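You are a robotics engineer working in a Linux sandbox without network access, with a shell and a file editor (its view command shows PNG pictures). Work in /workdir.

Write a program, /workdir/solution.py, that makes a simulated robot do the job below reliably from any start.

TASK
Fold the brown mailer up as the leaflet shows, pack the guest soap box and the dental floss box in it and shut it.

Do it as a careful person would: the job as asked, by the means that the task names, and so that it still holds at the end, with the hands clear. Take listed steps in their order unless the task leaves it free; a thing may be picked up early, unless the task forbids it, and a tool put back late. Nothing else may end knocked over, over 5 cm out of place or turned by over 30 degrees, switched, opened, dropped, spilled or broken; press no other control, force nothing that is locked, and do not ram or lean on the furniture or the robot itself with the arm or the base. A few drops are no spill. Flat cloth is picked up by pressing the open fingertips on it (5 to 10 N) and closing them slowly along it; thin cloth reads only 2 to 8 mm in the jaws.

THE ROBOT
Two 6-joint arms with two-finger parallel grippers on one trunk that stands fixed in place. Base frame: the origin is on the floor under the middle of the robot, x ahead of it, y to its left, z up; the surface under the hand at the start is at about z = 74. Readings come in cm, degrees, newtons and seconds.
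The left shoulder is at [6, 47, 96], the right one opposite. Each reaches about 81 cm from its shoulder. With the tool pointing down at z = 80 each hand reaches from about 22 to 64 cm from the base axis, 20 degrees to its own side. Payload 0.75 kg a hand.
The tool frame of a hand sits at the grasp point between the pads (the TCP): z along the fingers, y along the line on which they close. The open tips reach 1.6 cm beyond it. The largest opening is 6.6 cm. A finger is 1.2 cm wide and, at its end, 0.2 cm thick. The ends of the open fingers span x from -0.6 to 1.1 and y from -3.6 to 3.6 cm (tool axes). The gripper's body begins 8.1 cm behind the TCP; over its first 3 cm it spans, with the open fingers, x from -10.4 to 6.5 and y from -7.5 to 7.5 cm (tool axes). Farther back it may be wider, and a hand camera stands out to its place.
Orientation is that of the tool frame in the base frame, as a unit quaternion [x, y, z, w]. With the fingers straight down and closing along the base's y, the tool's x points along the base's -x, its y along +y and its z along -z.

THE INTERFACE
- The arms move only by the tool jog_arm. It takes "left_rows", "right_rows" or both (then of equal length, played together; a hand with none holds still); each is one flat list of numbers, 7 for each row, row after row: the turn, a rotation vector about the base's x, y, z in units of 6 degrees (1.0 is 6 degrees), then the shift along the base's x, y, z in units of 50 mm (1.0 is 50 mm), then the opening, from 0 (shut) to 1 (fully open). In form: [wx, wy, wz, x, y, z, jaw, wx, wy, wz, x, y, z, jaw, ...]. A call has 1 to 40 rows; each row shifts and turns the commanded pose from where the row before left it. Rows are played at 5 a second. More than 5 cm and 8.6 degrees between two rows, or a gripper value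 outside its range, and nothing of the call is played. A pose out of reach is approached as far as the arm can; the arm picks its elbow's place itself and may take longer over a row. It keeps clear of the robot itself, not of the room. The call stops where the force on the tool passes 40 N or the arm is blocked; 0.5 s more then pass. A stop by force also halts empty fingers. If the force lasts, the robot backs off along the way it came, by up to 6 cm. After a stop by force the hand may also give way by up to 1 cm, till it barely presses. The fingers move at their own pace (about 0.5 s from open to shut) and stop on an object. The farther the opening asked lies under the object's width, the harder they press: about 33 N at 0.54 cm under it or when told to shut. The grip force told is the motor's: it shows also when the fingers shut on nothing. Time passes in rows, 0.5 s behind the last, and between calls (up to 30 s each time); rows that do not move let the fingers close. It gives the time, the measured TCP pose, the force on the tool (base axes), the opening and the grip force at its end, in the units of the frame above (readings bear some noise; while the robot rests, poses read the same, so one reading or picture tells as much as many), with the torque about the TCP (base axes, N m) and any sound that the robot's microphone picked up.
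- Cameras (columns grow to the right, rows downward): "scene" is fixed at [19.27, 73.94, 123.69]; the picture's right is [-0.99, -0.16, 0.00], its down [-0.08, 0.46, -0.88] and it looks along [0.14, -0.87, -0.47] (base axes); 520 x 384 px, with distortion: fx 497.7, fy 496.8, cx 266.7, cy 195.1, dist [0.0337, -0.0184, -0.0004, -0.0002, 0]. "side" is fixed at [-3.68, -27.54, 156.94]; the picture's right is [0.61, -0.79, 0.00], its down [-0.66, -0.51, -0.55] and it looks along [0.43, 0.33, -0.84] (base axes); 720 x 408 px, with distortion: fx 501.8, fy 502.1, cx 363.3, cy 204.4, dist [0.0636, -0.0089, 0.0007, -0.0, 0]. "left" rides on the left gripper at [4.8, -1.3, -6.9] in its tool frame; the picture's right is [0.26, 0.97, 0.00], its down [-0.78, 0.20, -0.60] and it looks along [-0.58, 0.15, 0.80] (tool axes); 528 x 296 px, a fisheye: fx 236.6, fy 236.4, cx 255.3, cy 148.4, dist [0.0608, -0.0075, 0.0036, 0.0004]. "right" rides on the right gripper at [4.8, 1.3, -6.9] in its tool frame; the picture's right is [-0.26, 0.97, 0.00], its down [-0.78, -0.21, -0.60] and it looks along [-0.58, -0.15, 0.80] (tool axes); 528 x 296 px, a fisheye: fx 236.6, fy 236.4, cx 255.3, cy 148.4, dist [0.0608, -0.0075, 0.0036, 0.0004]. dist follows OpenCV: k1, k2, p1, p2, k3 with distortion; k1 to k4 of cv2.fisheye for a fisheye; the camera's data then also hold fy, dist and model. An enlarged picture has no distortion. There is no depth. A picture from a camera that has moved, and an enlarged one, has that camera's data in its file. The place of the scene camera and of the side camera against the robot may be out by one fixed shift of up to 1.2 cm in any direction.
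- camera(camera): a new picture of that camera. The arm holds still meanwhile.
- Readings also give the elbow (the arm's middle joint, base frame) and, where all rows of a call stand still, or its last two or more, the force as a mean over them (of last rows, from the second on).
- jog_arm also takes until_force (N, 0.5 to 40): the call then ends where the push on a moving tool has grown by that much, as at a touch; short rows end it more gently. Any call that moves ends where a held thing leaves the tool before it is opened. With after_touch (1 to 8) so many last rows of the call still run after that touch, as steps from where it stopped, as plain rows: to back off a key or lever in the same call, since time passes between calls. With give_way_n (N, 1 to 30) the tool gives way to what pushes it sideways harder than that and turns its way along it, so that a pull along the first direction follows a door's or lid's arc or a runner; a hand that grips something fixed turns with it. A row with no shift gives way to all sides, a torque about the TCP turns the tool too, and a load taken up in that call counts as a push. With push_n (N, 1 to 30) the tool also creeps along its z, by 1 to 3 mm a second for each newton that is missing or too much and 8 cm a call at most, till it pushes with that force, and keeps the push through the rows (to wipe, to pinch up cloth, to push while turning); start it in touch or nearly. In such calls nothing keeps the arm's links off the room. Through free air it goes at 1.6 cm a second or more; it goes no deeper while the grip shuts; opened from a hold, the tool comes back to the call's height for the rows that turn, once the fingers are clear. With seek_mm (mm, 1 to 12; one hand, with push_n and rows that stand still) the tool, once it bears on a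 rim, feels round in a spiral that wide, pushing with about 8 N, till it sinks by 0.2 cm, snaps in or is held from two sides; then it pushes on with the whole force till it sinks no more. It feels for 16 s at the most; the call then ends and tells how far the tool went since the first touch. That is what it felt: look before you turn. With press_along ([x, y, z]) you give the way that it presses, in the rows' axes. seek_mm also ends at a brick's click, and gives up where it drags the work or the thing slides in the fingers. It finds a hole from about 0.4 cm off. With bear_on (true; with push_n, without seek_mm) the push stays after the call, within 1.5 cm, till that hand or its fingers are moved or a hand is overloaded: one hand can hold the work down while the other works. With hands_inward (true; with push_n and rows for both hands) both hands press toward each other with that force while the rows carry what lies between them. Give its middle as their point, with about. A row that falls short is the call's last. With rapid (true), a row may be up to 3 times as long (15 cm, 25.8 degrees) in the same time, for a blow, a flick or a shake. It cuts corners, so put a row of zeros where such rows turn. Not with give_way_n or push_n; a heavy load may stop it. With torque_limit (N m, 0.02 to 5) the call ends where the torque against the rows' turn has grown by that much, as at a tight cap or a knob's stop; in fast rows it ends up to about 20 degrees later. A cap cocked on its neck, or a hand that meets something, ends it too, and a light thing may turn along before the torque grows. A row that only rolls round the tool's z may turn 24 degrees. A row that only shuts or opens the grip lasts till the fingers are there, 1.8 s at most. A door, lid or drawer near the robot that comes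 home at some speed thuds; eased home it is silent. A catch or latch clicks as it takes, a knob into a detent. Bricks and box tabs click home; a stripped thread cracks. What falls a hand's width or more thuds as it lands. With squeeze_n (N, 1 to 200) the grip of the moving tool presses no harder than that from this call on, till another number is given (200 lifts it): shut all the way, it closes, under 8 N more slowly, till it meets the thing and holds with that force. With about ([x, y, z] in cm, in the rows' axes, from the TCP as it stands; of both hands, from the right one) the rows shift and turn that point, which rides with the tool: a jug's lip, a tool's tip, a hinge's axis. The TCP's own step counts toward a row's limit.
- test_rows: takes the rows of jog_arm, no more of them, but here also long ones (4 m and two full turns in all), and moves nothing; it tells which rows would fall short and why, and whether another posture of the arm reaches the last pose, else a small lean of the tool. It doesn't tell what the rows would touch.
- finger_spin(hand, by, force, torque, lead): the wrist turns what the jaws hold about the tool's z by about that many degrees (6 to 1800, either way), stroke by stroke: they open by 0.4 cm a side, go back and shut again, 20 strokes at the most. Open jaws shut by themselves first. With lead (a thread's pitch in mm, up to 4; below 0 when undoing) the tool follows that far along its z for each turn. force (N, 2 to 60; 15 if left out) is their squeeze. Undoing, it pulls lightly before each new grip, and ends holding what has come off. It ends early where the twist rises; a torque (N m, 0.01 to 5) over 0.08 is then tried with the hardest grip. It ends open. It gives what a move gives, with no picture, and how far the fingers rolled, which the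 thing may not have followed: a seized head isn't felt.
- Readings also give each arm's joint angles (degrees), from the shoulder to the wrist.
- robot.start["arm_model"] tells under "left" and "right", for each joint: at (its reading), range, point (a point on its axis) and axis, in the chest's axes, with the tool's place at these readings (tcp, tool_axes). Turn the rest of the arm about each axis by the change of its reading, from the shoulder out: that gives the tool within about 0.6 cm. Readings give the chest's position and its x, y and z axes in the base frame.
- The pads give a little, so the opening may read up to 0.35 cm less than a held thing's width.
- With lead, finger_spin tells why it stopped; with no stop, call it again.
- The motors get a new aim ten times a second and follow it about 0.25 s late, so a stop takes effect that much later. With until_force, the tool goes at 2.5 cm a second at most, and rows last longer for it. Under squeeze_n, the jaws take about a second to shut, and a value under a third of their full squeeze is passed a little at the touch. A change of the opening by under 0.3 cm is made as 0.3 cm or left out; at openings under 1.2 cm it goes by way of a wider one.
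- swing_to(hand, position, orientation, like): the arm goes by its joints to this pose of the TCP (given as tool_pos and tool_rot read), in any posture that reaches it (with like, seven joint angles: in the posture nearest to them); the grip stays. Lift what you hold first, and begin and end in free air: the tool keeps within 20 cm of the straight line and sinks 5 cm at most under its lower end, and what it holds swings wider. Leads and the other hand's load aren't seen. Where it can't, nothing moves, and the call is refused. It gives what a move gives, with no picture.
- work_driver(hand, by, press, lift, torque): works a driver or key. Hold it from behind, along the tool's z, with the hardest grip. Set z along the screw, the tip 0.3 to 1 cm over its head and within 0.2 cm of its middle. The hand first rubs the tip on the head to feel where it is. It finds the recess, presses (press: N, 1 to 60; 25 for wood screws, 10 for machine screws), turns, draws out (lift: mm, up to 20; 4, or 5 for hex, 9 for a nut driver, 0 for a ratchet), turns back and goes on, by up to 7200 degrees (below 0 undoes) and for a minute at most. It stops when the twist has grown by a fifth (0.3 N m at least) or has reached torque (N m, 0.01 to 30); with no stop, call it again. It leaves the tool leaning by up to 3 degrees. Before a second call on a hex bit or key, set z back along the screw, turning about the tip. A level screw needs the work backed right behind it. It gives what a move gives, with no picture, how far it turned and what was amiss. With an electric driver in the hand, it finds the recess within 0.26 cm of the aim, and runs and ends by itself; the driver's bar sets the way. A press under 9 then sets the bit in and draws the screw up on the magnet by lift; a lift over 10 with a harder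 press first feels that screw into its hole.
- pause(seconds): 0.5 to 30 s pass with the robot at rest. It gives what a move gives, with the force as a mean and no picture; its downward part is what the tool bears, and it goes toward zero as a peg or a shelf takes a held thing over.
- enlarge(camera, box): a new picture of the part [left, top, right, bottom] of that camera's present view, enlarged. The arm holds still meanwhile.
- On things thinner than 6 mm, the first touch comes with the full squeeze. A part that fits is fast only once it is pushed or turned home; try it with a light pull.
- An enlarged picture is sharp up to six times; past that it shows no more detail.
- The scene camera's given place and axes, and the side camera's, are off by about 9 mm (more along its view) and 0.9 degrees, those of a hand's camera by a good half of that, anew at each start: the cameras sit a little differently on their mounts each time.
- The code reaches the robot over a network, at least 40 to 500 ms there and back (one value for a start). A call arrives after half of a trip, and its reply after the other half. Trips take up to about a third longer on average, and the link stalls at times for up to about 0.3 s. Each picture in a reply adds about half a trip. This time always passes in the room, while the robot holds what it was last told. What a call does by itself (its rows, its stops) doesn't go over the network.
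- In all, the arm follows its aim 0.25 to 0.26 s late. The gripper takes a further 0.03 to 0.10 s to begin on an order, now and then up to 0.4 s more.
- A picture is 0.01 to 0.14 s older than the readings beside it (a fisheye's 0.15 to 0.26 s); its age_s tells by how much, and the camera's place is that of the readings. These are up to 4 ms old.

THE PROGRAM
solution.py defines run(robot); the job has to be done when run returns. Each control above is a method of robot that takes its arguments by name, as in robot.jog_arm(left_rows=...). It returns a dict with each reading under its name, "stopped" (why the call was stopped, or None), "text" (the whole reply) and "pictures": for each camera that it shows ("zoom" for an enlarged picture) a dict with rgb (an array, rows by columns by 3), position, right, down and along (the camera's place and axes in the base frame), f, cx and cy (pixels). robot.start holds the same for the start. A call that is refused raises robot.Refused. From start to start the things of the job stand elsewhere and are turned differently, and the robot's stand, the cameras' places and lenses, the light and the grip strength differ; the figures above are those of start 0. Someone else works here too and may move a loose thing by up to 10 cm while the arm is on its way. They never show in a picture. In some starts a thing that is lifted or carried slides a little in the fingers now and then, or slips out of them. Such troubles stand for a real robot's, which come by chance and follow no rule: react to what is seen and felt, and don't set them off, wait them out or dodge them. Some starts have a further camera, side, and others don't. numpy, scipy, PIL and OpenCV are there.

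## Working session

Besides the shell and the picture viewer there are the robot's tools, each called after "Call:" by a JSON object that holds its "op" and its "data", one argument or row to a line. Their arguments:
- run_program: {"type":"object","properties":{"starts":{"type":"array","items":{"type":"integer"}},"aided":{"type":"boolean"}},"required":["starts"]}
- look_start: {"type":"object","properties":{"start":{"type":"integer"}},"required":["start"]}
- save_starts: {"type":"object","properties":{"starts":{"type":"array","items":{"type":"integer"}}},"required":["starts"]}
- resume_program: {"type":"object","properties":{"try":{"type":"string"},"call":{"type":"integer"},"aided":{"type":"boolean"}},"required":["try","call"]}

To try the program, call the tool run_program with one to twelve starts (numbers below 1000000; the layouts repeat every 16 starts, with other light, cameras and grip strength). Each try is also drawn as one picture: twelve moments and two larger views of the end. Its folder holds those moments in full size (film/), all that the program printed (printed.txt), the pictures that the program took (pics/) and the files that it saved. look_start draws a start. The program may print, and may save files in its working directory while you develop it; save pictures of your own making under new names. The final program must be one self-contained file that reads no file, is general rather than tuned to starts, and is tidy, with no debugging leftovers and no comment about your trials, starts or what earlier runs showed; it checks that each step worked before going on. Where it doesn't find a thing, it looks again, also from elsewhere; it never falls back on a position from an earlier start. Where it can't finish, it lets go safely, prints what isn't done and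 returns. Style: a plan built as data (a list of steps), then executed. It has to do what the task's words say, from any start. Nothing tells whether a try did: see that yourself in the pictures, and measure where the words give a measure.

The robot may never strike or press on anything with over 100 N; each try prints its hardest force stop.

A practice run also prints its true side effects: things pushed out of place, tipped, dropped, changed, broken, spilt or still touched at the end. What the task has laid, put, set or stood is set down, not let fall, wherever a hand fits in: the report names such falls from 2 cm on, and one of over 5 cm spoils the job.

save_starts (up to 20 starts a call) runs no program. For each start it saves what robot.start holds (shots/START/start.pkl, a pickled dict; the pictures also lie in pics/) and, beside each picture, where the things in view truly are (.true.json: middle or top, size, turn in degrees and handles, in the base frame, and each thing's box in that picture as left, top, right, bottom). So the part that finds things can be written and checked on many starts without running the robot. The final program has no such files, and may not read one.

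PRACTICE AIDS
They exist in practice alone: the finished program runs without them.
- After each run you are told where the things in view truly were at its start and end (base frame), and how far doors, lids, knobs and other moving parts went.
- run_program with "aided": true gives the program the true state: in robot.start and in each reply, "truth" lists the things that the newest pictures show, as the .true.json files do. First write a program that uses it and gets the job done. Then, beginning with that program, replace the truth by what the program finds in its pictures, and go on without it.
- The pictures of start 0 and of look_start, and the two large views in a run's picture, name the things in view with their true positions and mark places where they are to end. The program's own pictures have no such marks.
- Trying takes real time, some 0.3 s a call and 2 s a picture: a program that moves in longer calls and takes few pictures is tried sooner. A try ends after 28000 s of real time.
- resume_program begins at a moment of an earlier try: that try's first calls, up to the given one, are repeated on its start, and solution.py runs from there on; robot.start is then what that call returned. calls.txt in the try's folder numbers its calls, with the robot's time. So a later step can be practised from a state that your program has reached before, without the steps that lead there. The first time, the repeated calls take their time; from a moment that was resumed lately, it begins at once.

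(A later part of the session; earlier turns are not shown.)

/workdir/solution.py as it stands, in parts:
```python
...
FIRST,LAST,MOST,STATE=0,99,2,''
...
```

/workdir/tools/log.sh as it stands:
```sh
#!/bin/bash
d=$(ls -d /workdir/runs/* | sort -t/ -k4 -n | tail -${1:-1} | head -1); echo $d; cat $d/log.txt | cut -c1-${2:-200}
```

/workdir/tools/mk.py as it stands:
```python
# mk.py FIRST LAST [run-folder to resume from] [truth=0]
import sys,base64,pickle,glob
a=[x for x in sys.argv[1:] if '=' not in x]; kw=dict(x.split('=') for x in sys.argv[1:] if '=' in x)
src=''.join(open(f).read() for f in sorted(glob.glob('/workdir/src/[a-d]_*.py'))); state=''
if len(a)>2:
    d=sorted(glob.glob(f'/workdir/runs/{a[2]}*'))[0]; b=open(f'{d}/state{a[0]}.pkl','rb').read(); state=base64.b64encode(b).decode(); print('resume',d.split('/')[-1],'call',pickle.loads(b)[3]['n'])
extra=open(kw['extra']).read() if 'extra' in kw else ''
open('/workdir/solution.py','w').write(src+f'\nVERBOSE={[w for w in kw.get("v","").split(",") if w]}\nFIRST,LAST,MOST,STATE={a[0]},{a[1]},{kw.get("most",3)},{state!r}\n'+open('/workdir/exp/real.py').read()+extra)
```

```bash
cd /workdir && (tools/log.sh 2 150; tools/log.sh 1 150) | grep -v " aim "
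```

```text
/workdir/runs/056_start1
   cal [ 32.76   1.04 -24.99] err [-0.04  0.04 -0.99] share 0.88
#1 [0] find mailer t34 c41 M 32.8 1.0 -25.1 |  
#2 [2] slide dental floss box aside t51 c55 M 32.8 1.0 -25.1 |  [ 35.  -34.1] 
#3 [3] line mailer up t61 c63 M 32.1 0.6 -7.7 |  UNDONE
#4 [3] line mailer up t72 c71 M 32.2 0.4 -2.5 |  
#5 [4] lift left back ear t97 c88 M 32.2 0.3 -2.3 | lbe=16 
#6 [5] lift right back ear t126 c106 M 32.3 0.4 -2.8 | rbe=16 
#7 [6] lift back wall t161 c121 M 31.6 -0.2 -5.0 | back=28 lid=4 lbe=28 li=4 rbe=26 ri=4 
   wait c128 M 40.9 0.0 0.0 | back=149 lbe=-38 rbe=-37 tilt 1
#8 [7] stand back wall up t195 c133 M 41.1 0.1 -0.9 | back=86 lbe=-14 rbe=-13 
#9 [9] lift left front ear t234 c152 M 41.2 0.3 -1.5 | lfe=15 
#10 [10] lift right front ear t271 c169 M 41.2 -0.1 -1.3 | lid=0 rfe=14 
#11 [11] lift front wall t304 c183 M 41.7 -0.4 0.5 | front=29 back=82 lfe=23 rfe=23 
#12 [8] square back wall t336 c193 M 41.1 -0.0 0.0 | back=86 
   wait c201 M 41.2 -0.2 -1.0 | front=151 back=84 lbe=-13 lfe=-38 rbe=-12 rfe=-40 tilt 1
#13 [12] stand front wall up t372 c206 M 40.6 -0.3 -0.7 | front=86 lfe=-14 rfe=-15 
#14 [14] turn right front ear in t405 c225 M 40.6 -0.5 -0.6 | rfe=82 
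#15 [15] turn right back ear in t425 c234 M 40.7 -0.6 -0.6 | back=82 rbe=83 
#16 [16] lift right side t444 c242 M 40.6 -0.7 -1.1 | ri=10 
      err M 0.1 0.0 -0.4 | ri=9 share 0.74
      err M 0.1 -0.0 -0.4 | ri=8 share 0.71
#17 [17] turn left front ear in t478 c261 M 40.5 -0.1 -1.4 | front=82 lfe=83 ro=4 
      err M 0.1 -0.0 -0.3 | ri=8 share 0.68
#18 [18] turn left back ear in t499 c271 M 40.5 -0.1 -1.3 | lbe=84 
      err M -0.0 0.1 -0.7 | rt=-6 share 0.68
#19 [19] lift left side t519 c280 M 40.5 0.1 -0.7 | li=10 rt=-5 ri=6 
      err M -0.0 0.0 -0.5 | li=8 rt=-6 share 0.79
#20 [20] roll left side in t564 c299 M 40.4 -0.3 -1.2 | lbe=89 lo=46 lt=42 li=60 rbe=88 UNDONE
   TXT call 305 heard: click
      err M -0.1 -0.1 -0.5 | lfe=-12 share 0.69
#21 [20] roll left side in t589 c309 M 40.5 -0.4 -1.5 | back=88 lfe=77 lo=91 lt=90 li=90 rfe=87 
      err M -0.1 -0.0 -0.5 | lfe=-12 share 0.70
   TXT call 323 heard: click
      err M -0.2 0.1 -0.9 | rt=9 ri=-10 share 0.84
#22 [21] roll right side in t637 c328 M 40.4 -0.1 0.1 | front=89 lfe=89 ro=90 rt=89 ri=89 
      err M -0.0 0.0 0.1 | rt=10 ri=-8 share 0.75
      err M 0.1 -0.1 0.0 | rt=10 ri=-8 share 0.71
#23 [22] pack guest soap box t688 c362 M 40.6 -0.3 0.0 |  [41.1  2.4] 
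      err M 0.0 -0.1 -1.0 | rt=11 ri=-7 share 0.71
#24 [23] pack dental floss box t726 c386 M 40.5 -0.3 0.0 |  [40.9 -3.2] 
      err M -0.2 0.1 -0.4 | ri=-10 share 0.76
      err M 0.3 0.2 -1.2 | ri=-10 share 0.77
#25 [24] fold tuck flap t764 c404 M 40.8 0.3 0.8 | tuck=75 lw=4 
      err M 0.1 -0.1 -0.6 | rt=12 ri=-6 share 0.69
      err M 0.3 -0.2 -0.3 | rt=13 share 0.58
#26 [25] bend wings t796 c418 M 41.1 -0.2 1.7 | lbe=93 lw=49 rbe=93 rw=50 rt=94 ri=94 
      err M 0.2 -0.1 -1.5 | rw=7 rt=11 ri=-7 share 0.61
#27 [26] square wings t820 c429 M 42.1 -0.5 2.5 | front=93 back=92 lbe=85 lw=96 rbe=84 rw=98 
      err M 0.2 0.0 -2.0 | rt=8 ri=-8 share 0.78
      err M 0.3 -0.1 -1.6 | rt=7 ri=-9 share 0.89
#28 [27] lower lid t858 c449 M 42.2 -0.5 2.4 | front=86 lid=40 lbe=89 rbe=89 rw=91 rt=89 ri=89 
   TXT call 450 left hand out of reach, approached as far as the arm can: row 6 (row 6: the arm can't take that pose from this posture; short by 1.5 c
!! Trouble with "shut the lid": a pose was out of reach
      err M 0.3 -0.0 -0.4 | rt=7 ri=-9 share 0.67
#29 [28] shut lid t873 c457 M 42.2 -0.3 2.6 |  UNDONE
      err M 0.3 -0.0 -0.8 | rt=7 ri=-9 share 0.90
      err M 0.1 -0.2 1.0 | rt=7 ri=-8 share 0.40
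      err M -0.0 0.1 -0.5 | rt=7 ri=-8 share 0.89
#30 [28] shut lid t921 c486 M 42.0 -0.2 2.5 | lid=93 
LEFT []
/workdir/runs/056_start6
   cal [32.4  -5.13 -5.74] err [ 0.3  -0.13  0.26] share 0.86
#1 [0] find mailer t52 c41 M 32.4 -5.1 -5.8 |  
#2 [1] slide guest soap box aside t76 c55 M 32.4 -5.1 -5.8 |  [46.7 34.5] 
#3 [3] line mailer up t91 c64 M 31.2 -0.5 -0.0 |  
#4 [4] lift left back ear t126 c83 M 31.4 -0.4 0.8 | lbe=19 
#5 [5] lift right back ear t162 c102 M 31.2 -0.5 0.3 | rbe=18 
      err M 0.4 -0.0 0.1 | lbe=6 share 0.78
#6 [6] lift back wall t204 c117 M 30.8 -0.2 0.1 | back=26 lid=5 lbe=29 rbe=27 
   wait c125 M 40.4 0.1 0.0 | back=148 lbe=-36 rbe=-35 
#7 [7] stand back wall up t245 c130 M 40.9 0.0 -0.4 | back=86 lbe=-11 rbe=-11 
#8 [9] lift left front ear t288 c147 M 41.0 0.3 -0.1 | lid=1 lfe=19 rw=4 ri=5 
#9 [10] lift right front ear t332 c164 M 40.9 0.1 0.1 | rfe=16 rw=-0 
#10 [11] lift front wall t371 c178 M 41.2 0.3 -0.3 | front=29 back=82 rfe=23 
#11 [8] square back wall t408 c189 M 40.9 -0.0 -0.6 | back=86 
   wait c196 M 41.0 0.0 -1.0 | front=150 back=87 lbe=-10 lfe=-36 rbe=-10 rfe=-37 
#12 [12] stand front wall up t449 c201 M 40.5 -0.1 -0.1 | front=85 lfe=-10 rfe=-11 
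#13 [14] turn right front ear in t488 c219 M 40.5 -0.2 0.1 | rfe=83 
#14 [15] turn right back ear in t513 c229 M 40.6 -0.2 0.1 | back=81 rbe=83 
#15 [16] lift right side t536 c238 M 40.5 -0.3 -0.2 | ri=10 
      err M 0.3 -0.1 -0.4 | ri=7 share 0.68
      err M 0.3 -0.0 -0.3 | rt=-6 share 0.70
#16 [17] turn left front ear in t579 c258 M 40.5 0.3 -0.3 | lfe=83 rfe=76 ro=5 rt=-6 ri=6 
      err M 0.4 -0.1 -0.1 | rt=-8 share 0.67
#17 [18] turn left back ear in t604 c268 M 40.6 0.3 -0.1 | lbe=86 rbe=86 
      err M 0.3 -0.1 0.2 | rt=-8 share 0.68
#18 [19] lift left side t628 c277 M 40.6 0.4 0.2 | lo=4 li=9 
      err M 0.3 -0.2 0.2 | li=8 share 0.63
      err M 0.2 -0.2 -0.1 | li=7 share 0.65
#19 [16] lift right side t667 c297 M 40.4 -0.2 -0.1 | lbe=92 lt=-4 ri=11 
      err M 0.3 -0.1 -0.2 | rt=-9 ri=8 share 0.68
      err M 0.3 -0.1 -0.1 | li=9 rt=-11 share 0.70
#20 [19] lift left side t707 c317 M 40.4 0.4 -0.1 | lo=12 rt=-10 ri=7 
      err M 0.3 -0.2 -0.6 | li=8 rt=-9 share 0.74
   STOP call 332 stopped in row 10 (left hand): the held thing left the tool; the commanded pose is now the measured one
      err M 0.3 -0.2 0.2 | lfe=-7 rt=-8 share 0.79
#21 [20] roll left side in t764 c340 M 40.3 0.1 0.2 | lfe=79 lo=48 lt=41 li=59 rfe=80 rt=-6 UNDONE
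      err M 0.4 -0.2 -0.5 | rt=-8 share 0.74
#22 [20] roll left side in t794 c350 M 40.3 0.1 0.5 | back=85 lo=61 lt=47 li=65 UNDONE
```

View /workdir/runs/056_start1/film.png

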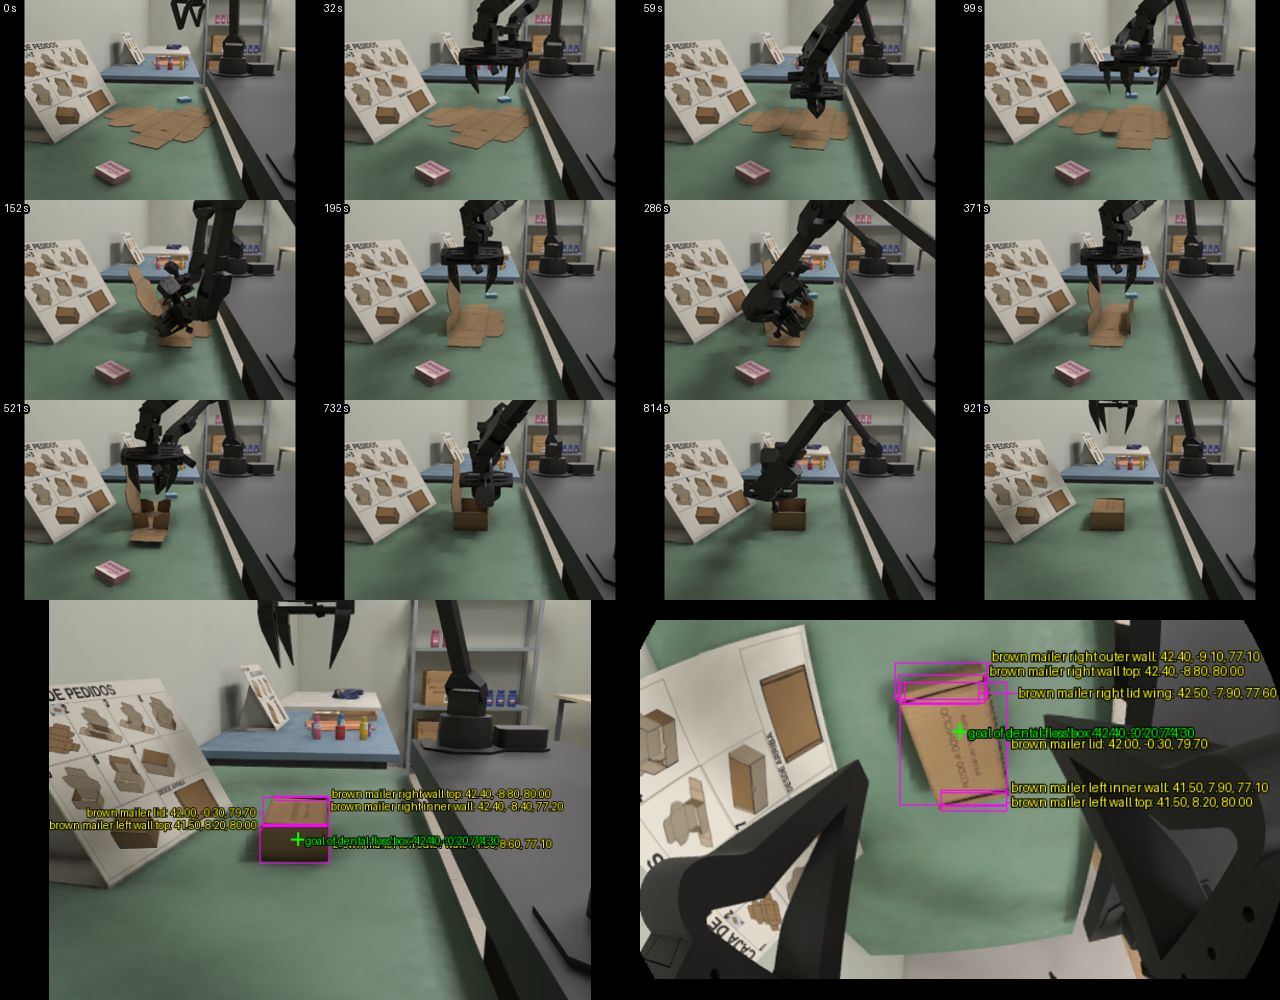

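```bash
cd /workdir && mkdir -p keep && cp -r src keep/src_056
grep " aim " runs/056_start1/log.txt | sed -n '3,7p;12,16p' | cut -c1-120; grep "call 450" runs/056_start1/log.txt
```

```text
      l aim [10.95 11.09  2.07] d [ 0.25 -0.06  0.92] F [ 5. -3.  4.] 0.35
      r aim [12.68 -8.65  2.07] d [ 0.36 -0.06  0.72] F [5. 2. 4.] 0.35
      l aim [14.16 17.07  5.94] d [-0.06  0.03  0.06] F [ 8. -3. -6.] 3.97
      r aim [ 16.87 -13.98   5.94] d [-0.33 -0.   -0.03] F [ 8.  3. -7.] 3.97
      l aim [-8.33 14.01  5.38] d [-0.08  0.21 -0.19] F [-4.  3.  4.] 4.97
      r aim [-2.6  -9.87  2.07] d [-0.39  0.26  0.49] F [-9. -6. 11.] 0.3
      l aim [-6.3  15.63  5.94] d [ 0.06 -0.2   0.16] F [ 5. -3. -7.] 4.05
      r aim [ -6.31 -15.55   5.94] d [-0.13  0.15  0.02] F [ 4.  3. -7.] 3.97
   TXT call 450 left hand out of reach, approached as far as the arm can: row 6 (row 6: the arm can't take that pose from this posture; short by 1.5 cm and 7.0 degrees)
```

```bash
cd /workdir && ls && wc -l src/*.py && cat src/d_steps.py
```

```text
exp
keep
pics
runs
shots
sim
solution.py
src
start0
tools
view
  240 src/a_model.py
  287 src/b_motion.py
  410 src/c_vision.py
  768 src/d_steps.py
 1705 total


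# ---------------------------------------------------------------- the steps

def pointing(heading, dip, roll=0, lean=0):
    """Tool axes in the mailer's frame, as for the left hand.

    heading 0 points to the lid and 90 inward, dip 90 is straight down; roll 0 has the hand camera
    underneath; lean then tips the whole hand toward the robot."""
    return rot_y(-lean) @ rot_z(-heading) @ rot_y(90 + dip) @ rot_z(roll)


def slide_in(start, distance):
    """A fingertip is set on the table and moved ahead just above it."""
    ahead = unit(start.axes[:, 2] * (1, 1, 0))
    start = start.but(point=(*start.point[:2], TABLE + 0.15))
    return [start.moved(3 * UP), start.moved(0.9 * UP), start.but(rows=3),
            start.moved(distance * ahead + 0.45 * UP, pace=0.7)]


WALLS = {'back': 1, 'front': -1}
ROLL = ('outer', 'top', 'inner')
INSIDE_PIN = ('pin', (0.3, 2.5), (90, 70, 60, 12))
PACKING = pointing(0, 70, 180)
ELBOW_ROOM = 30.5           # the hands work low over the table this far to either side of the mailer


class Job:
    def __init__(self, robot):
        self.robot = robot
        self.arms = Arms(robot)
        self.eyes = Eyes(robot, self.arms)
        self.mailer = Mailer(34, 0, 0)
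        self.seen = False           # whether nothing has touched the mailer since the last look
        self.room = None
        self.places = {}
        self.goods = {}
        self.packed = {}            # for each packed good, how far to the left it lies
        self.holds = {}
        self.clicked = set()

    def attempt(self, step):
        """Does a step, then looks at the mailer."""
        self.guarded(step, *step.act)
        self.seen = False
        for _ in range(2 * self.is_surveyed()):
            self.guarded(step, Job.look, step.moves)

    def guarded(self, step, method, *arguments):
        try:
            method(self, *arguments)
        except (Failed, self.robot.Refused) as trouble:
            print(f'Trouble with "{step.words}": {trouble}')
            self.back_off()

    # -------- helpers

    def aim(self, hand, point, axes, opening, finger=0, force=(0, 0, 0), mailer=None, **more):
        """A pose given in the mailer's frame as for the left hand, mirrored for the right one."""
        mailer = mailer or self.mailer
        s, frame = SIDE[hand], mailer.axes
        mirror = np.diag([1, s, 1])
        return Aim(mailer.at(*mirror @ point), frame @ mirror @ axes @ mirror, opening, s * finger,
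                   frame @ mirror @ force, **more)

    def seen_by(self, hand, panel, u, v, z, mailer=None):
        """Where a point of the flat blank is in the mailer's frame, both mirrored for the right hand."""
        s, mailer = SIDE[hand], mailer or self.mailer
        return mailer.local(mailer.point(panel, u, s * v, z)) * (1, s, 1)

    def obstacles(self):
        frames = self.mailer.frames()
        points = np.vstack([PANEL_POINTS[name] @ axes.T + shift for name, (axes, shift) in frames.items()])
        return np.c_[points, np.full(len(points), 0.3)]

    def travel(self, paths):
        self.arms.travel(paths, self.obstacles())

    def follow(self, hand, path, settle_at=None, **options):
        """Travels to the path's first pose and goes through the others."""
        self.travel({hand: path})
        if settle_at is not None:
            if settle_at:
                self.arms.stroke({hand: path[1:settle_at + 1]})
            self.arms.settle(hand)
        rest = path[(settle_at or 0) + 1:]
        if rest:
            self.arms.stroke({hand: rest}, **options)

    def together(self, path_of, settle_at):
        paths = {hand: path_of(hand) for hand in SIDE}
        self.travel(paths)
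        if settle_at:
            self.arms.stroke({hand: path[1:settle_at + 1] for hand, path in paths.items()})
        self.arms.settle(*SIDE)
        self.arms.stroke({hand: path[settle_at + 1:] for hand, path in paths.items()})

    def peer(self, hand, place, axes, distance):
        """The pose from which a hand's camera sees a place over its fingertips."""
        camera = place - axes @ (CLEAR_SIGHT * (1, SIDE[hand], 1)) * distance
        return Aim(camera + axes @ (TIP - (4.8, -1.3 * SIDE[hand], -6.9)), axes, FULL_OPEN)

    def sight(self, hand, axes, target, distance, mailer=None):
        """The same for a place and axes given in the mailer's frame."""
        aim = self.aim(hand, target, axes, 0, mailer=mailer)
        return self.peer(hand, aim.point, aim.axes, distance)

    def views_from(self, axes, target, distance, mailer=None):
        self.travel({hand: [self.sight(hand, axes, target, distance, mailer)] for hand in SIDE if hand not in self.holds})
        self.arms.wait(0.5)
        return [self.eyes.view(hand) for hand in SIDE]

    def lookout(self):
        return (pointing(80, 48), (2, 2, 7), 29) if self.is_tray() else (pointing(85, 68), (0, 7, 2), 27)

    def stand_by(self, *hands):
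        self.travel({hand: [self.sight(hand, *self.lookout())] for hand in hands})

    def look(self, unsure=()):
        """Finds the mailer and its folds anew, if need be from higher up."""
        if self.seen:
            return
        if self.is_tray():
            self.mailer = self.mailer.but({crease: 89 for crease in CREASES if not carried_by('lid', crease)})
        for lookout in (self.lookout(), (pointing(90, 88), (0, 0, 0), 42), (pointing(70, 80), (0, 0, 0), 36)):
            x, y, heading = self.mailer.state[:3]
            views = self.views_from(*lookout, Mailer(np.clip(x, 30, 48), np.clip(y, -10, 10), np.clip(heading, -10, 10)))
            mailer, share = self.eyes.track(views, self.mailer, unsure)
            if share > 0.42:
                moved = np.linalg.norm(mailer.at(0, 0, 0) - self.mailer.at(0, 0, 0))
                self.mailer, self.seen = mailer, True
                if self.holds and moved > 2.5:
                    raise Failed('the mailer has slipped from under the hand')
                return
            if self.holds:
                raise Failed('the mailer is not where it is held')
        raise Failed('the mailer is not to be seen')

    def over(self, hand, place):
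        """Tool axes that suit a place on the table: straight down when near, leaning when far."""
        x, y, _ = place - shoulder(hand)
        return pointing(-np.degrees(np.arctan2(y, x)), np.interp(np.hypot(x, y), (35, 60), (90, 62)))

    def survey(self):
        """Finds the flat mailer, tunes arms and cameras on it, and chooses where on the table to work."""
        views = [self.eyes.view(hand) for hand in SIDE]
        views += self.views_from(pointing(50, 90), (4, 27, 0), 38) + self.views_from(pointing(90, 90), (2, 5, 0), 38)
        mailer, match = search_blank(views[2:] + [View(self.robot.camera(camera='scene')['pictures']['scene'])])
        if match < 0.3:
            self.mailer = Mailer(self.mailer.state[0] + 5, 0, 0)
            raise Failed('the flat mailer is not to be seen')
        x, y, _ = mailer.at(4, 0, 0)
        self.mailer, middle = mailer, Mailer(np.clip(x, 34, 42), np.clip(y, -7, 7), 0)
        for axes, target, distance in [(pointing(90, 72, 65), (-3, 6, 0), 21), (pointing(90, 88), (0, 7, 0), 19),
                                       (pointing(100, 55, -20), (2, 0, 5), 22), (pointing(100, 50, -90), (9, 5, 0), 22),
                                       (pointing(90, 75, -70), (5, 7, 0), 22), (pointing(30, 75, -50), (4, 12, 0), 22)]:
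            views += self.views_from(axes, target, distance, middle)
        self.mailer, share = self.eyes.calibrate(views, mailer)
        if share < SURE_SHARE:
            self.mailer = Mailer(34, 0, 0)
            raise Failed('the pictures of the mailer do not agree')
        found = {name: search_good(views[:6], name) for name in GOODS}
        self.goods = {name: Good(name, place, None) for name, place in found.items() if place is not None}
        self.room = room_on_table(views[:6], self.mailer, self.goods.values())
        self.places = {'blank': self.best_place(33, 26.5), 'box': self.best_place(41, 12)}

    def room_at(self, points):
        return sample(self.room, points[..., 1::-1] - GRID[0, 0, 1::-1])

    def best_place(self, liked, length):
        """Where the mailer has room on the table and both hands reach it well."""
        needed = [(u, s * v, 0) for s in (1, -1) for u, v in
                  [(-9, 16), (-4, 20), (-1, 23), (9, 16), (0.7 * length, 12.6), (length, 6), (length, 0)]]
        places = corners(np.arange(30, 45), np.arange(-6, 7), (0,))
        room = self.room_at(places[:, None] + needed)
        return places[np.argmin(np.abs(places - (liked, 0, 0)) @ (1, 1.2, 0) + 4 * np.maximum(2 - room, 0).max(1))]

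    # -------- holding the mailer

    def hold(self, hand, how, *where):
        """Has one hand hold the mailer, and the other look at it."""
        if self.holds != {hand: (how, where)}:
            self.let_go()
            self.stand_by(OTHER[hand])
            self.holds, self.seen = {hand: (how, where)}, False
            self.follow(hand, getattr(self, how)(hand, *where), 1)
            excess = self.arms[hand].force[2] - 25
            if excess > 0:
                self.arms.stroke({hand: [self.arms[hand].aim.but(force=self.arms[hand].aim.force + excess * UP, rows=1)]})
        self.look()

    def let_go(self):
        holds, self.holds = self.holds, {}
        for hand, (how, _) in holds.items():
            free = self.arms[hand].aim.but(force=(0, 0, 0), rows=3)
            free = free.but(opening=3) if how == 'clamp' else free.moved(0.8 * UP)
            self.seen = False
            self.arms.stroke({hand: [free, free.backed(6, pace=3, rows=1).moved(2 * UP)]})

    def back_off(self):
        """Sets down what is carried, and frees both hands from whatever they were doing."""
        self.holds, self.seen = {}, False
        for hand in SIDE:
            arm = self.arms[hand]
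            if arm.squeeze == GENTLE_SQUEEZE and arm.width > 1:
                with suppress(Failed, self.robot.Refused):
                    self.arms.stroke({hand: [arm.pose().but(point=(*arm.pose().point[:2], TABLE + 1), opening=0)]},
                                     until_force=12)
            arm.squeeze = FULL_SQUEEZE
            free = arm.pose().moved(0.4 * UP, opening=min(arm.width + 2, FULL_OPEN), rows=4)
            if free.point[2] < TABLE + 24:
                with suppress(Failed, self.robot.Refused):
                    self.arms.stroke({hand: [free, free.backed(6, rows=1).moved(2 * UP)]})

    def pin(self, hand, place, posture, opening=0, force=19):
        """Presses the card down with both fingertips; place is that of the one nearer the lid."""
        axes = pointing(*posture)
        on = self.aim(hand, (*place, CARD + 0.5 * abs(axes[2, 0])), axes, opening, 1).by_finger(0)
        return [on.backed(4).moved(3 * UP), on.moved(0.8 * UP), on.but(force=-force * UP, rows=4)]

    def clamp(self, hand, mailer=None):
        """Grips the front wall, stands it upright and presses it down."""
        shape = (mailer or self.mailer).copy()

        def at(angle, opening, **more):
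            shape['front'] = angle
            point = self.seen_by(hand, 'front', -HALF_DEPTH - 3.8, 2.6, CARD / 2, shape)
            return self.aim(hand, point, pointing(90, 54, 180, 90 - angle), opening, mailer=shape, **more)

        now = self.mailer['front']
        return [at(now, 3).backed(6), at(now, 3), at(now, 0, rows=3), at(86, 0, force=-10 * UP, rows=3)]

    def work_place(self):
        return self.places['blank' if self.mailer['back'] < 60 else 'box']

    def line_up(self):
        """Slides the mailer to where it is worked on, with its lid away from the robot."""
        self.let_go()
        self.look()
        standing = max(self.mailer[hand + ' outer'] for hand in SIDE) > 20
        if standing:
            self.hold(self.nearer_hand(self.mailer.at(0, 0, 0)), 'clamp')
        stages = [self.mailer.copy() for _ in range(6)]
        for stage, part in zip(stages, np.linspace(0, 1, 6)):
            stage.state[:3] += part * (self.work_place() - stage.state[:3])
        if standing:
            self.arms.stroke({hand: [self.clamp(hand, stage)[-1].but(force=(0, 0, 0)) for stage in stages]
                              for hand in self.holds})
            self.mailer = stages[-1]
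            self.let_go()
            return
        turned = self.mailer.state[2]
        spread = rot_z(-turned / 2)[:, 1] * np.interp(abs(turned), (10, 25), (11.5, 8))

        def slide(hand):
            path = [Aim(stage.at(*vec(2, 0, CARD + 0.2) + SIDE[hand] * spread), pointing(95 * SIDE[hand], 62), 0,
                        force=-5 * UP, pace=1, rows=2) for stage in stages]
            path[1:] = [b.but(force=b.force + 3 * unit(b.point - a.point + 1e-9)) for a, b in zip(path, path[1:])]
            return [path[0].moved(lift * UP, force=(0, 0, 0)) for lift in (3, 0.8)] + path + [path[-1].but(force=-5 * UP)] \
                + [path[-1].moved(lift * UP, force=(0, 0, 0), pace=3) for lift in (0.8, 4)]

        self.together(slide, 1)
        self.mailer = stages[-1]

    def nearer_hand(self, place):
        return 'left' if place[1] > 0 else 'right'

    def find(self, name):
        """Looks for a good where it was last seen, then in the mailer, then all over the table."""
        last = [self.goods.pop(name).place] if name in self.goods else []
        places = last + [self.mailer.at(0, 0, 0)] + list(corners((36, 54), (22, -22, 42, -42), (TABLE,)))
        for place in places:
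            hand = self.nearer_hand(place)
            if self.is_tray() and self.is_within(place):
                self.travel({hand: [self.aim(hand, (-0.5, 0, 12), PACKING, FULL_OPEN)]})
                guesses = [self.mailer.at(0.4, v, CARD) for v in (2.7, -2.7)]
            else:
                self.travel({hand: [self.peer(hand, place, self.over(hand, place), 36 if self.is_by_the_lid(place) else 24)]})
                guesses = [None]
            self.arms.wait(0.5)
            for guess in guesses:
                good = self.eyes.spot(hand, name, guess)
                if good:
                    self.goods[name] = good
                    return good
            self.stand_by(hand)
        raise Failed(f'the {name} is not to be seen')

    def slide_good(self, good, goal):
        """Draws a good along with the fingertips on its top."""
        hand = self.nearer_hand(good.place)
        leaning = self.is_by_the_lid(good.place) and good.place[0] > 35
        start, end = (Aim(place + (good.size[2] + 0.1) * UP, self.mailer.axes @ PACKING if leaning else self.over(hand, place),
                          1.5, force=-4 * UP, rows=3) for place in (good.place, goal))
        self.follow(hand, [start.backed(0).moved(lift * UP) for lift in (7, 0.8)]
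< truncated lines 314-486 >
...ng = np.interp(angle, (0, 60, 140), (3.8, 3.5, 4.1))
            point = self.seen_by(hand, ear, s * (HALF_DEPTH + 1.1), EAR_HINGE + along, CARD / 2 - behind, shape)
            axes = pointing(np.interp(angle, (0, 120), (90 + 8 * s, 84 - 6 * s)), 37)
            return self.aim(hand, (*point[:2], 1.5), axes, 0 if wall == 'back' else 5.5, -s, **{'pace': 0.8, **more})

        path = [at(start, 2).backed(4), at(start, 2, pace=1.5)]
        self.follow(hand, path + [at(angle) for angle in np.linspace(start + 10, 146, 8)], 1)
        self.arms.wait(7)
        self.arms.stroke({hand: [at(115), at(85), at(65).backed(4, pace=2)]})
        self.mailer[ear] = 82

    def flick_side(self, hand):
        self.hold(OTHER[hand], *INSIDE_PIN)
        self.flick(hand, (0.1, 21), 90, 5.7)
        self.mailer[hand + ' inner'] = 12

    def roll_side(self, hand):
        """Stands a side up, rolls it over the ears and presses on it till its tab clicks into the slot."""
        self.hold(OTHER[hand], 'clamp')
        names = [f'{hand} {name}' for name in ROLL]
        outer, curl = self.mailer[names[0]], self.mailer[names[1]] + self.mailer[names[2]]

        def at(v, z, dip=90, lean=25, opening=0, **more):
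            axes = pointing(90, dip, -90) @ rot_y(-lean)
            return self.aim(hand, (-0.9, v, z), axes, opening, -1, **{'pace': 0.8, **more})

        def outside(panel, v, outer, curl):
            top = min(0.75 * curl, 85)
            return self.seen_by(hand, f'{hand} {panel}', 0, v, -0.1, self.mailer.but(dict(zip(names, (outer, top, curl - top)))))[1:]

        def on(outer, curl, dip=90, lean=25, radius=4.0):
            v, z = outside('inner', INNER_HINGE + radius, outer, curl)
            return at(v, z, dip, lean, max(2.5 * (curl < 90), (9.2 - v) / sin(dip)) * (outer > 80))

        def astride(outer, curl):
            inner = outside('inner', INNER_HINGE + 3.5, outer, curl)
            v, z = outside('outer', HALF_WIDTH + 4.3, outer, curl) - inner
            return at(*inner, np.degrees(np.arctan2(v, -z)), np.interp(outer, (40, 90), (5, 25)), np.hypot(v, z))

        free, over = at(7.3, 1.5, opening=2.4, rows=3), at(8.4, 7.3, rows=3)
        down = [on(90, 130, 86), on(90, 148, radius=4.3), on(90, 160, radius=4.7), on(90, 170, radius=5),
                on(90, 178, radius=5.2), at(8.2, 0.7, opening=0.6, rows=5), free, free.backed(6.5), over]
        if curl < 70:
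            path = [at(24, 4, 48, 5), at(22.3, 0.6, 48, 5), at(20.6, 0.6, 48, 5), at(20.2, 1.8, 45, 5), at(19.6, 3.8, 40, 5),
                    on(40, 5, 40, 5), on(58, 7, 48, 5), on(72, 9, 62, 5), on(86, 22, 74, 12), on(90, 45, 76, 20),
                    on(90, 68, 76), on(90, 90, 76), on(90, 110, 80)] + down
        elif outer < 72:
            touch = astride(outer, curl)
            path = [touch.backed(6), touch.backed(1.5), touch, astride((outer + 90) / 2, curl),
                    astride(90, max(curl, 110))] + down
        else:
            path = [at(4.5, 9, opening=5.5), at(4.5, 7, opening=5.5), at(4.5, 2.5, opening=5.5)] + down[2:]
        self.clicked.discard(hand)
        self.arms.heard = ''
        self.follow(hand, path, 1)
        self.arms.settle(hand)
        self.arms.stroke({hand: [at(8.4, 6.2, force=-12 * UP, rows=5), at(8.4, 6.2, force=-12 * UP, rows=4), over,
                                 at(12, 11, 80, pace=3)]})
        self.mailer = self.mailer.but(dict.fromkeys(names, 90))
        if 'click' in self.arms.heard:
            self.clicked.add(hand)

    def fold_tuck(self, hand):
        self.hold(OTHER[hand], 'clamp')
        shape, start = self.mailer.copy(), self.mailer['tuck']

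        def at(angle, opening=0, **more):
            shape['tuck'] = angle
            point = self.seen_by(hand, 'tuck', TUCK_HINGE + 3.4, 5.3, CARD / 2, shape)
            axes = pointing(90, 18, 0, shape['back'] + shape['lid'] + angle - 90)
            return self.aim(hand, point, axes, opening, **more)

        self.follow(hand, [at(start, 4).backed(6), at(start, 4), at(start, rows=5)]
                    + [at(angle) for angle in np.linspace(start, 130, 10)], 0)
        self.arms.wait(3)
        self.arms.stroke({hand: [at(115), at(95), at(78), at(78, 3, rows=3), at(78, 3).backed(7, pace=2.5)]})
        self.mailer['tuck'] = 75

    def bend_wings(self):
        """Grips both lid wings and turns them forward."""
        self.let_go()
        self.look()
        shape = self.mailer.copy()

        def at(hand, angle, opening=0, **more):
            wing = hand + ' wing'
            shape[wing] = angle
            point = self.seen_by(hand, wing, LID_HINGE + 5.6, WING_HINGE + 2.4, CARD / 2, shape)
            return self.aim(hand, point, pointing(90 - angle, 15, 0, shape['back'] + shape['lid'] - 90), opening, **more)

        def fold(hand):
            start = self.mailer[hand + ' wing']
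            return [at(hand, start, 4.5).backed(7), at(hand, start, 4.5), at(hand, start, rows=6)] \
                + [at(hand, angle) for angle in np.linspace(start, 86, 7)]

        self.together(fold, 0)
        self.arms.wait(3)
        self.arms.stroke({hand: [at(hand, 66), at(hand, 48), at(hand, 48, 4, rows=3), at(hand, 48, 4).backed(6, pace=2.5)]
                          for hand in SIDE})
        self.mailer['left wing'] = self.mailer['right wing'] = 45

    def press_wings(self):
        """Pushes both wings on toward the lid, and pinches them against it so that they stay square."""
        self.let_go()
        self.look()
        shape = self.mailer.copy()
        axes = pointing(90, 15, 0, shape['back'] + shape['lid'] - 90)

        def at(hand, angle, behind=0.15, **more):
            wing = hand + ' wing'
            shape[wing] = angle
            point = self.seen_by(hand, wing, LID_HINGE + 5.4, WING_HINGE + 3.7, CARD / 2 - behind, shape)
            opening = 3.7 * sin(angle) + CARD + np.interp(angle, (100, 135), (1.2, 0))
            return self.aim(hand, point, axes, opening, -1, **{'pace': 0.8, **more})

        def fold(hand):
            start = self.mailer[hand + ' wing']
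            return [at(hand, start, 1).backed(6), at(hand, start, 1, pace=1.5)] \
                + [at(hand, angle) for angle in np.linspace(start, 160, 10)]

        self.together(fold, 1)
        self.arms.wait(7)
        self.arms.stroke({hand: [at(hand, angle, rows=3) for angle in (140, 120, 100, 85)] + [at(hand, 85).backed(8, pace=2)]
                          for hand in SIDE})
        self.mailer['left wing'] = self.mailer['right wing'] = 93

    def steady(self, hand):
        """Presses on the top of a side wall, from outside."""
        on = self.aim(hand, (-0.8, 8.3, 6.55), pointing(90, 36, 180), 6)
        return [on.backed(4).moved(2 * UP), on.moved(0.8 * UP), on.but(force=-14 * UP, rows=4)]

    def lower_lid(self, hand):
        self.hold(OTHER[hand], 'steady')
        shape, start = self.mailer.copy(), self.mailer['lid']

        def at(angle, behind=0.15, **more):
            shape['lid'] = angle
            point = self.seen_by(hand, 'lid', TUCK_HINGE - 1.8, 1, CARD / 2 - behind, shape)
            return self.aim(hand, point, pointing(90, 45, 180, np.interp(angle, (0, 70), (-28, 0))), 0, **{'pace': 1, **more})

        self.follow(hand, [at(start, 2).backed(5), at(start, 2)] + [at(angle) for angle in np.linspace(start, 70, 8)], 1)
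        self.arms.wait(3)
        self.arms.stroke({hand: [at(55), at(40), at(30), at(30).backed(5, pace=2)]})
        self.mailer['lid'] = 38

    def shut_lid(self, hand):
        self.hold(OTHER[hand], 'steady')
        shape, lid, tuck = self.mailer.copy(), self.mailer['lid'], self.mailer['tuck']

        def on(panel, u):
            return self.seen_by(hand, panel, TUCK_HINGE + u, 0, -0.15, shape)

        def astride(lid, tuck, push=0.0):
            """One fingertip on the tuck flap, the other on the lid; the back wall gives to the push."""
            shape['lid'], shape['tuck'], shape['back'] = lid, tuck, 85 if push else self.mailer['back']
            u, _, z = on('lid', -2.5) - on('tuck', 3.4)
            axes = pointing(90, 76, 0, np.degrees(np.arctan2(z, u)))
            return self.aim(hand, on('tuck', 3.4), axes, np.hypot(u, z), -1, (push, 0, -push), pace=0.6, rows=2)

        def atop(lid, press=3.0, **more):
            shape['lid'], shape['back'] = lid, 87
            return self.aim(hand, on('lid', -2.5), pointing(90, 76, 0, 10), 5, 1, -press * UP, pace=0.6, **more)

        touch = astride(lid, tuck)
        self.follow(hand, [touch.backed(6), touch.backed(1.2, pace=1.5), touch, astride(lid + 4, (tuck + 112) / 2, 2),
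                           astride(lid + 9, 112, 4), astride(57, 114, 4)], 1)
        self.arms.settle(hand)
        self.arms.stroke({hand: [astride(64, 113, 4), astride(72, 110, 4)]})
        self.arms.settle(hand)
        self.arms.stroke({hand: [atop(71, rows=6), atop(80), atop(90)]})
        self.arms.stroke({hand: [atop(94, 14, rows=5)]})
        self.arms.stroke({hand: [atop(85, 0), atop(85, 0).backed(8, pace=2)]})
        self.mailer['lid'] = self.mailer['tuck'] = 90
        self.let_go()

    # -------- what counts as done

    def is_surveyed(self):
        return bool(self.places)

    def is_within(self, place):
        return bool(np.all(np.abs(self.mailer.local(place)[:2]) < (HALF_DEPTH, HALF_WIDTH)))

    def is_by_the_lid(self, place):
        return self.mailer['back'] > 20 and np.linalg.norm(self.mailer.local(place)) < 27

    def is_aside(self, name):
        """Whether a good lies out of the hands' way and within easy reach."""
        if name not in self.goods:
            return False
        place = self.goods[name].place
        return all(abs(place[1] - y) > ELBOW_ROOM for _, y, _ in self.places.values()) and place[0] > 26 \
            and np.linalg.norm((place - shoulder(self.nearer_hand(place)))[:2]) < 56.5

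    def is_cleared(self, name):
        return self.is_tray() or self.is_aside(name)

    def is_lined_up(self):
        if not self.places:
            return False
        off = self.mailer.state[:3] - self.work_place()
        begun = self.mailer.state[3:].max() > 7
        return self.is_shut() or max(np.hypot(*off[:2]), abs(off[2]) / 2.5) < (3.5 if begun else 1.8)

    def is_flicked(self, hand, wall):
        return self.mailer[f'{hand} {wall} ear'] > 7 or self.mailer[wall] > 12

    def is_lifted(self, wall):
        return self.mailer[wall] >= 22

    def is_upright(self, wall):
        return self.mailer[wall] > 83.5 or any(self.mailer[f'{hand} {wall} ear'] > 45 for hand in SIDE)

    def is_turned_in(self, hand, wall):
        return self.mailer[f'{hand} {wall} ear'] > 70 or self.mailer[hand + ' outer'] > 30

    def is_curled(self, hand):
        return self.seen_by(hand, hand + ' inner', 0, 20.85, 0)[2] > 0.8 or self.mailer[hand + ' outer'] > 30

    def is_rolled(self, hand):
        return hand in self.clicked and self.mailer[hand + ' outer'] > 75

    def is_tray(self):
        return all(map(self.is_rolled, SIDE))

    def is_packed(self, name):
        return name in self.packed

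    def is_folded(self, degrees, *creases):
        return all(self.mailer[crease] > degrees for crease in creases) or self.is_shut()

    def is_shut(self):
        return self.mailer['lid'] > 84


def panel_points(outline, gap=1.5):
    """Points spread over a panel."""
    low, high = outline.min(0), outline.max(0)
    grid = corners(*[np.linspace(a, b, int((b - a) / gap) + 2) for a, b in zip(low, high)], (CARD / 2,))
    inside = [cv2.pointPolygonTest(outline.astype(np.float32), tuple(p[:2]), True) > -0.2 for p in grid]
    return np.vstack([grid[inside], np.c_[outline, np.full(len(outline), CARD / 2)]])


PANEL_POINTS = {name: panel_points(panel['outline']) for name, panel in PANELS.items()}


# ---------------------------------------------------------------- the plan

# act and done are a method of Job with its arguments; moves names the parts to look at afterwards.
# A step that is not needed is left as it is once its tries are used up.
Step = namedtuple('Step', 'words act done moves tries needed', defaults=((), 4, True))


def make_plan():
    plan = [Step('find the mailer', (Job.survey,), (Job.is_surveyed,))]
    plan += [Step(f'slide the {name} aside', (Job.set_aside, name), (Job.is_cleared, name), tries=3, needed=False)
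             for name in GOODS]
    plan += [Step('line the mailer up', (Job.line_up,), (Job.is_lined_up,), tries=10, needed=False)]
    for wall in WALLS:
        plan += [Step(f'lift the {hand} {wall} ear', (Job.flick_ear, hand, wall), (Job.is_flicked, hand, wall),
                      [f'{hand} {wall} ear'], 6) for hand in SIDE]
        moves = [wall] + [f'{hand} {wall} ear' for hand in SIDE]
        plan += [Step(f'lift the {wall} wall', (Job.raise_wall, wall), (Job.is_lifted, wall), moves),
                 Step(f'stand the {wall} wall up', (Job.raise_wall, wall), (Job.is_folded, 72, wall), moves),
                 Step(f'square the {wall} wall', (Job.raise_wall, wall), (Job.is_upright, wall), moves, 1, False)]
    for hand in ('right', 'left'):
        plan += [Step(f'turn the {hand} {wall} ear in', (Job.fold_ear, hand, wall), (Job.is_turned_in, hand, wall),
                      [f'{hand} {wall} ear']) for wall in ('front', 'back')]
        plan += [Step(f'lift the {hand} side', (Job.flick_side, hand), (Job.is_curled, hand), [hand + ' inner'], 6)]
    plan += [Step(f'roll the {hand} side in', (Job.roll_side, hand), (Job.is_rolled, hand), [hand], 5) for hand in SIDE]
    plan += [Step(f'pack the {name}', (Job.pack, name), (Job.is_packed, name), tries=7) for name in GOODS]
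    wings = [hand + ' wing' for hand in SIDE]
    return plan + [Step('fold the tuck flap', (Job.fold_tuck, 'right'), (Job.is_folded, 55, 'tuck'), ['tuck']),
                   Step('bend the wings', (Job.bend_wings,), (Job.is_folded, 30, *wings), wings),
                   Step('square the wings', (Job.press_wings,), (Job.is_folded, 84, *wings), wings),
                   Step('lower the lid', (Job.lower_lid, 'left'), (Job.is_folded, 28, 'lid'), ['lid']),
                   Step('shut the lid', (Job.shut_lid, 'left'), (Job.is_shut,), ['lid', 'tuck'], 5)]


def work(job, plan):
    """Always does the first step that is not done, and looks at what came of it."""
    tried = Counter()
    while True:
        left = [step for step in plan
                if not step.done[0](job, *step.done[1:]) and (step.needed or tried[step.words] < step.tries)]
        if not left or tried[left[0].words] == left[0].tries:
            return left
        step = left[0]
        tried[step.words] += 1
        job.attempt(step)


def run(robot):
    job = Job(robot)
    for hand in SIDE:
        job.arms.anchor(hand)
    left = work(job, make_plan())
    with suppress(Failed, robot.Refused):
        job.let_go()
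        job.stand_by(*SIDE)
    print('Not done: ' + ', '.join(step.words for step in left if step.needed) if left else 'The mailer is packed and shut.')
```

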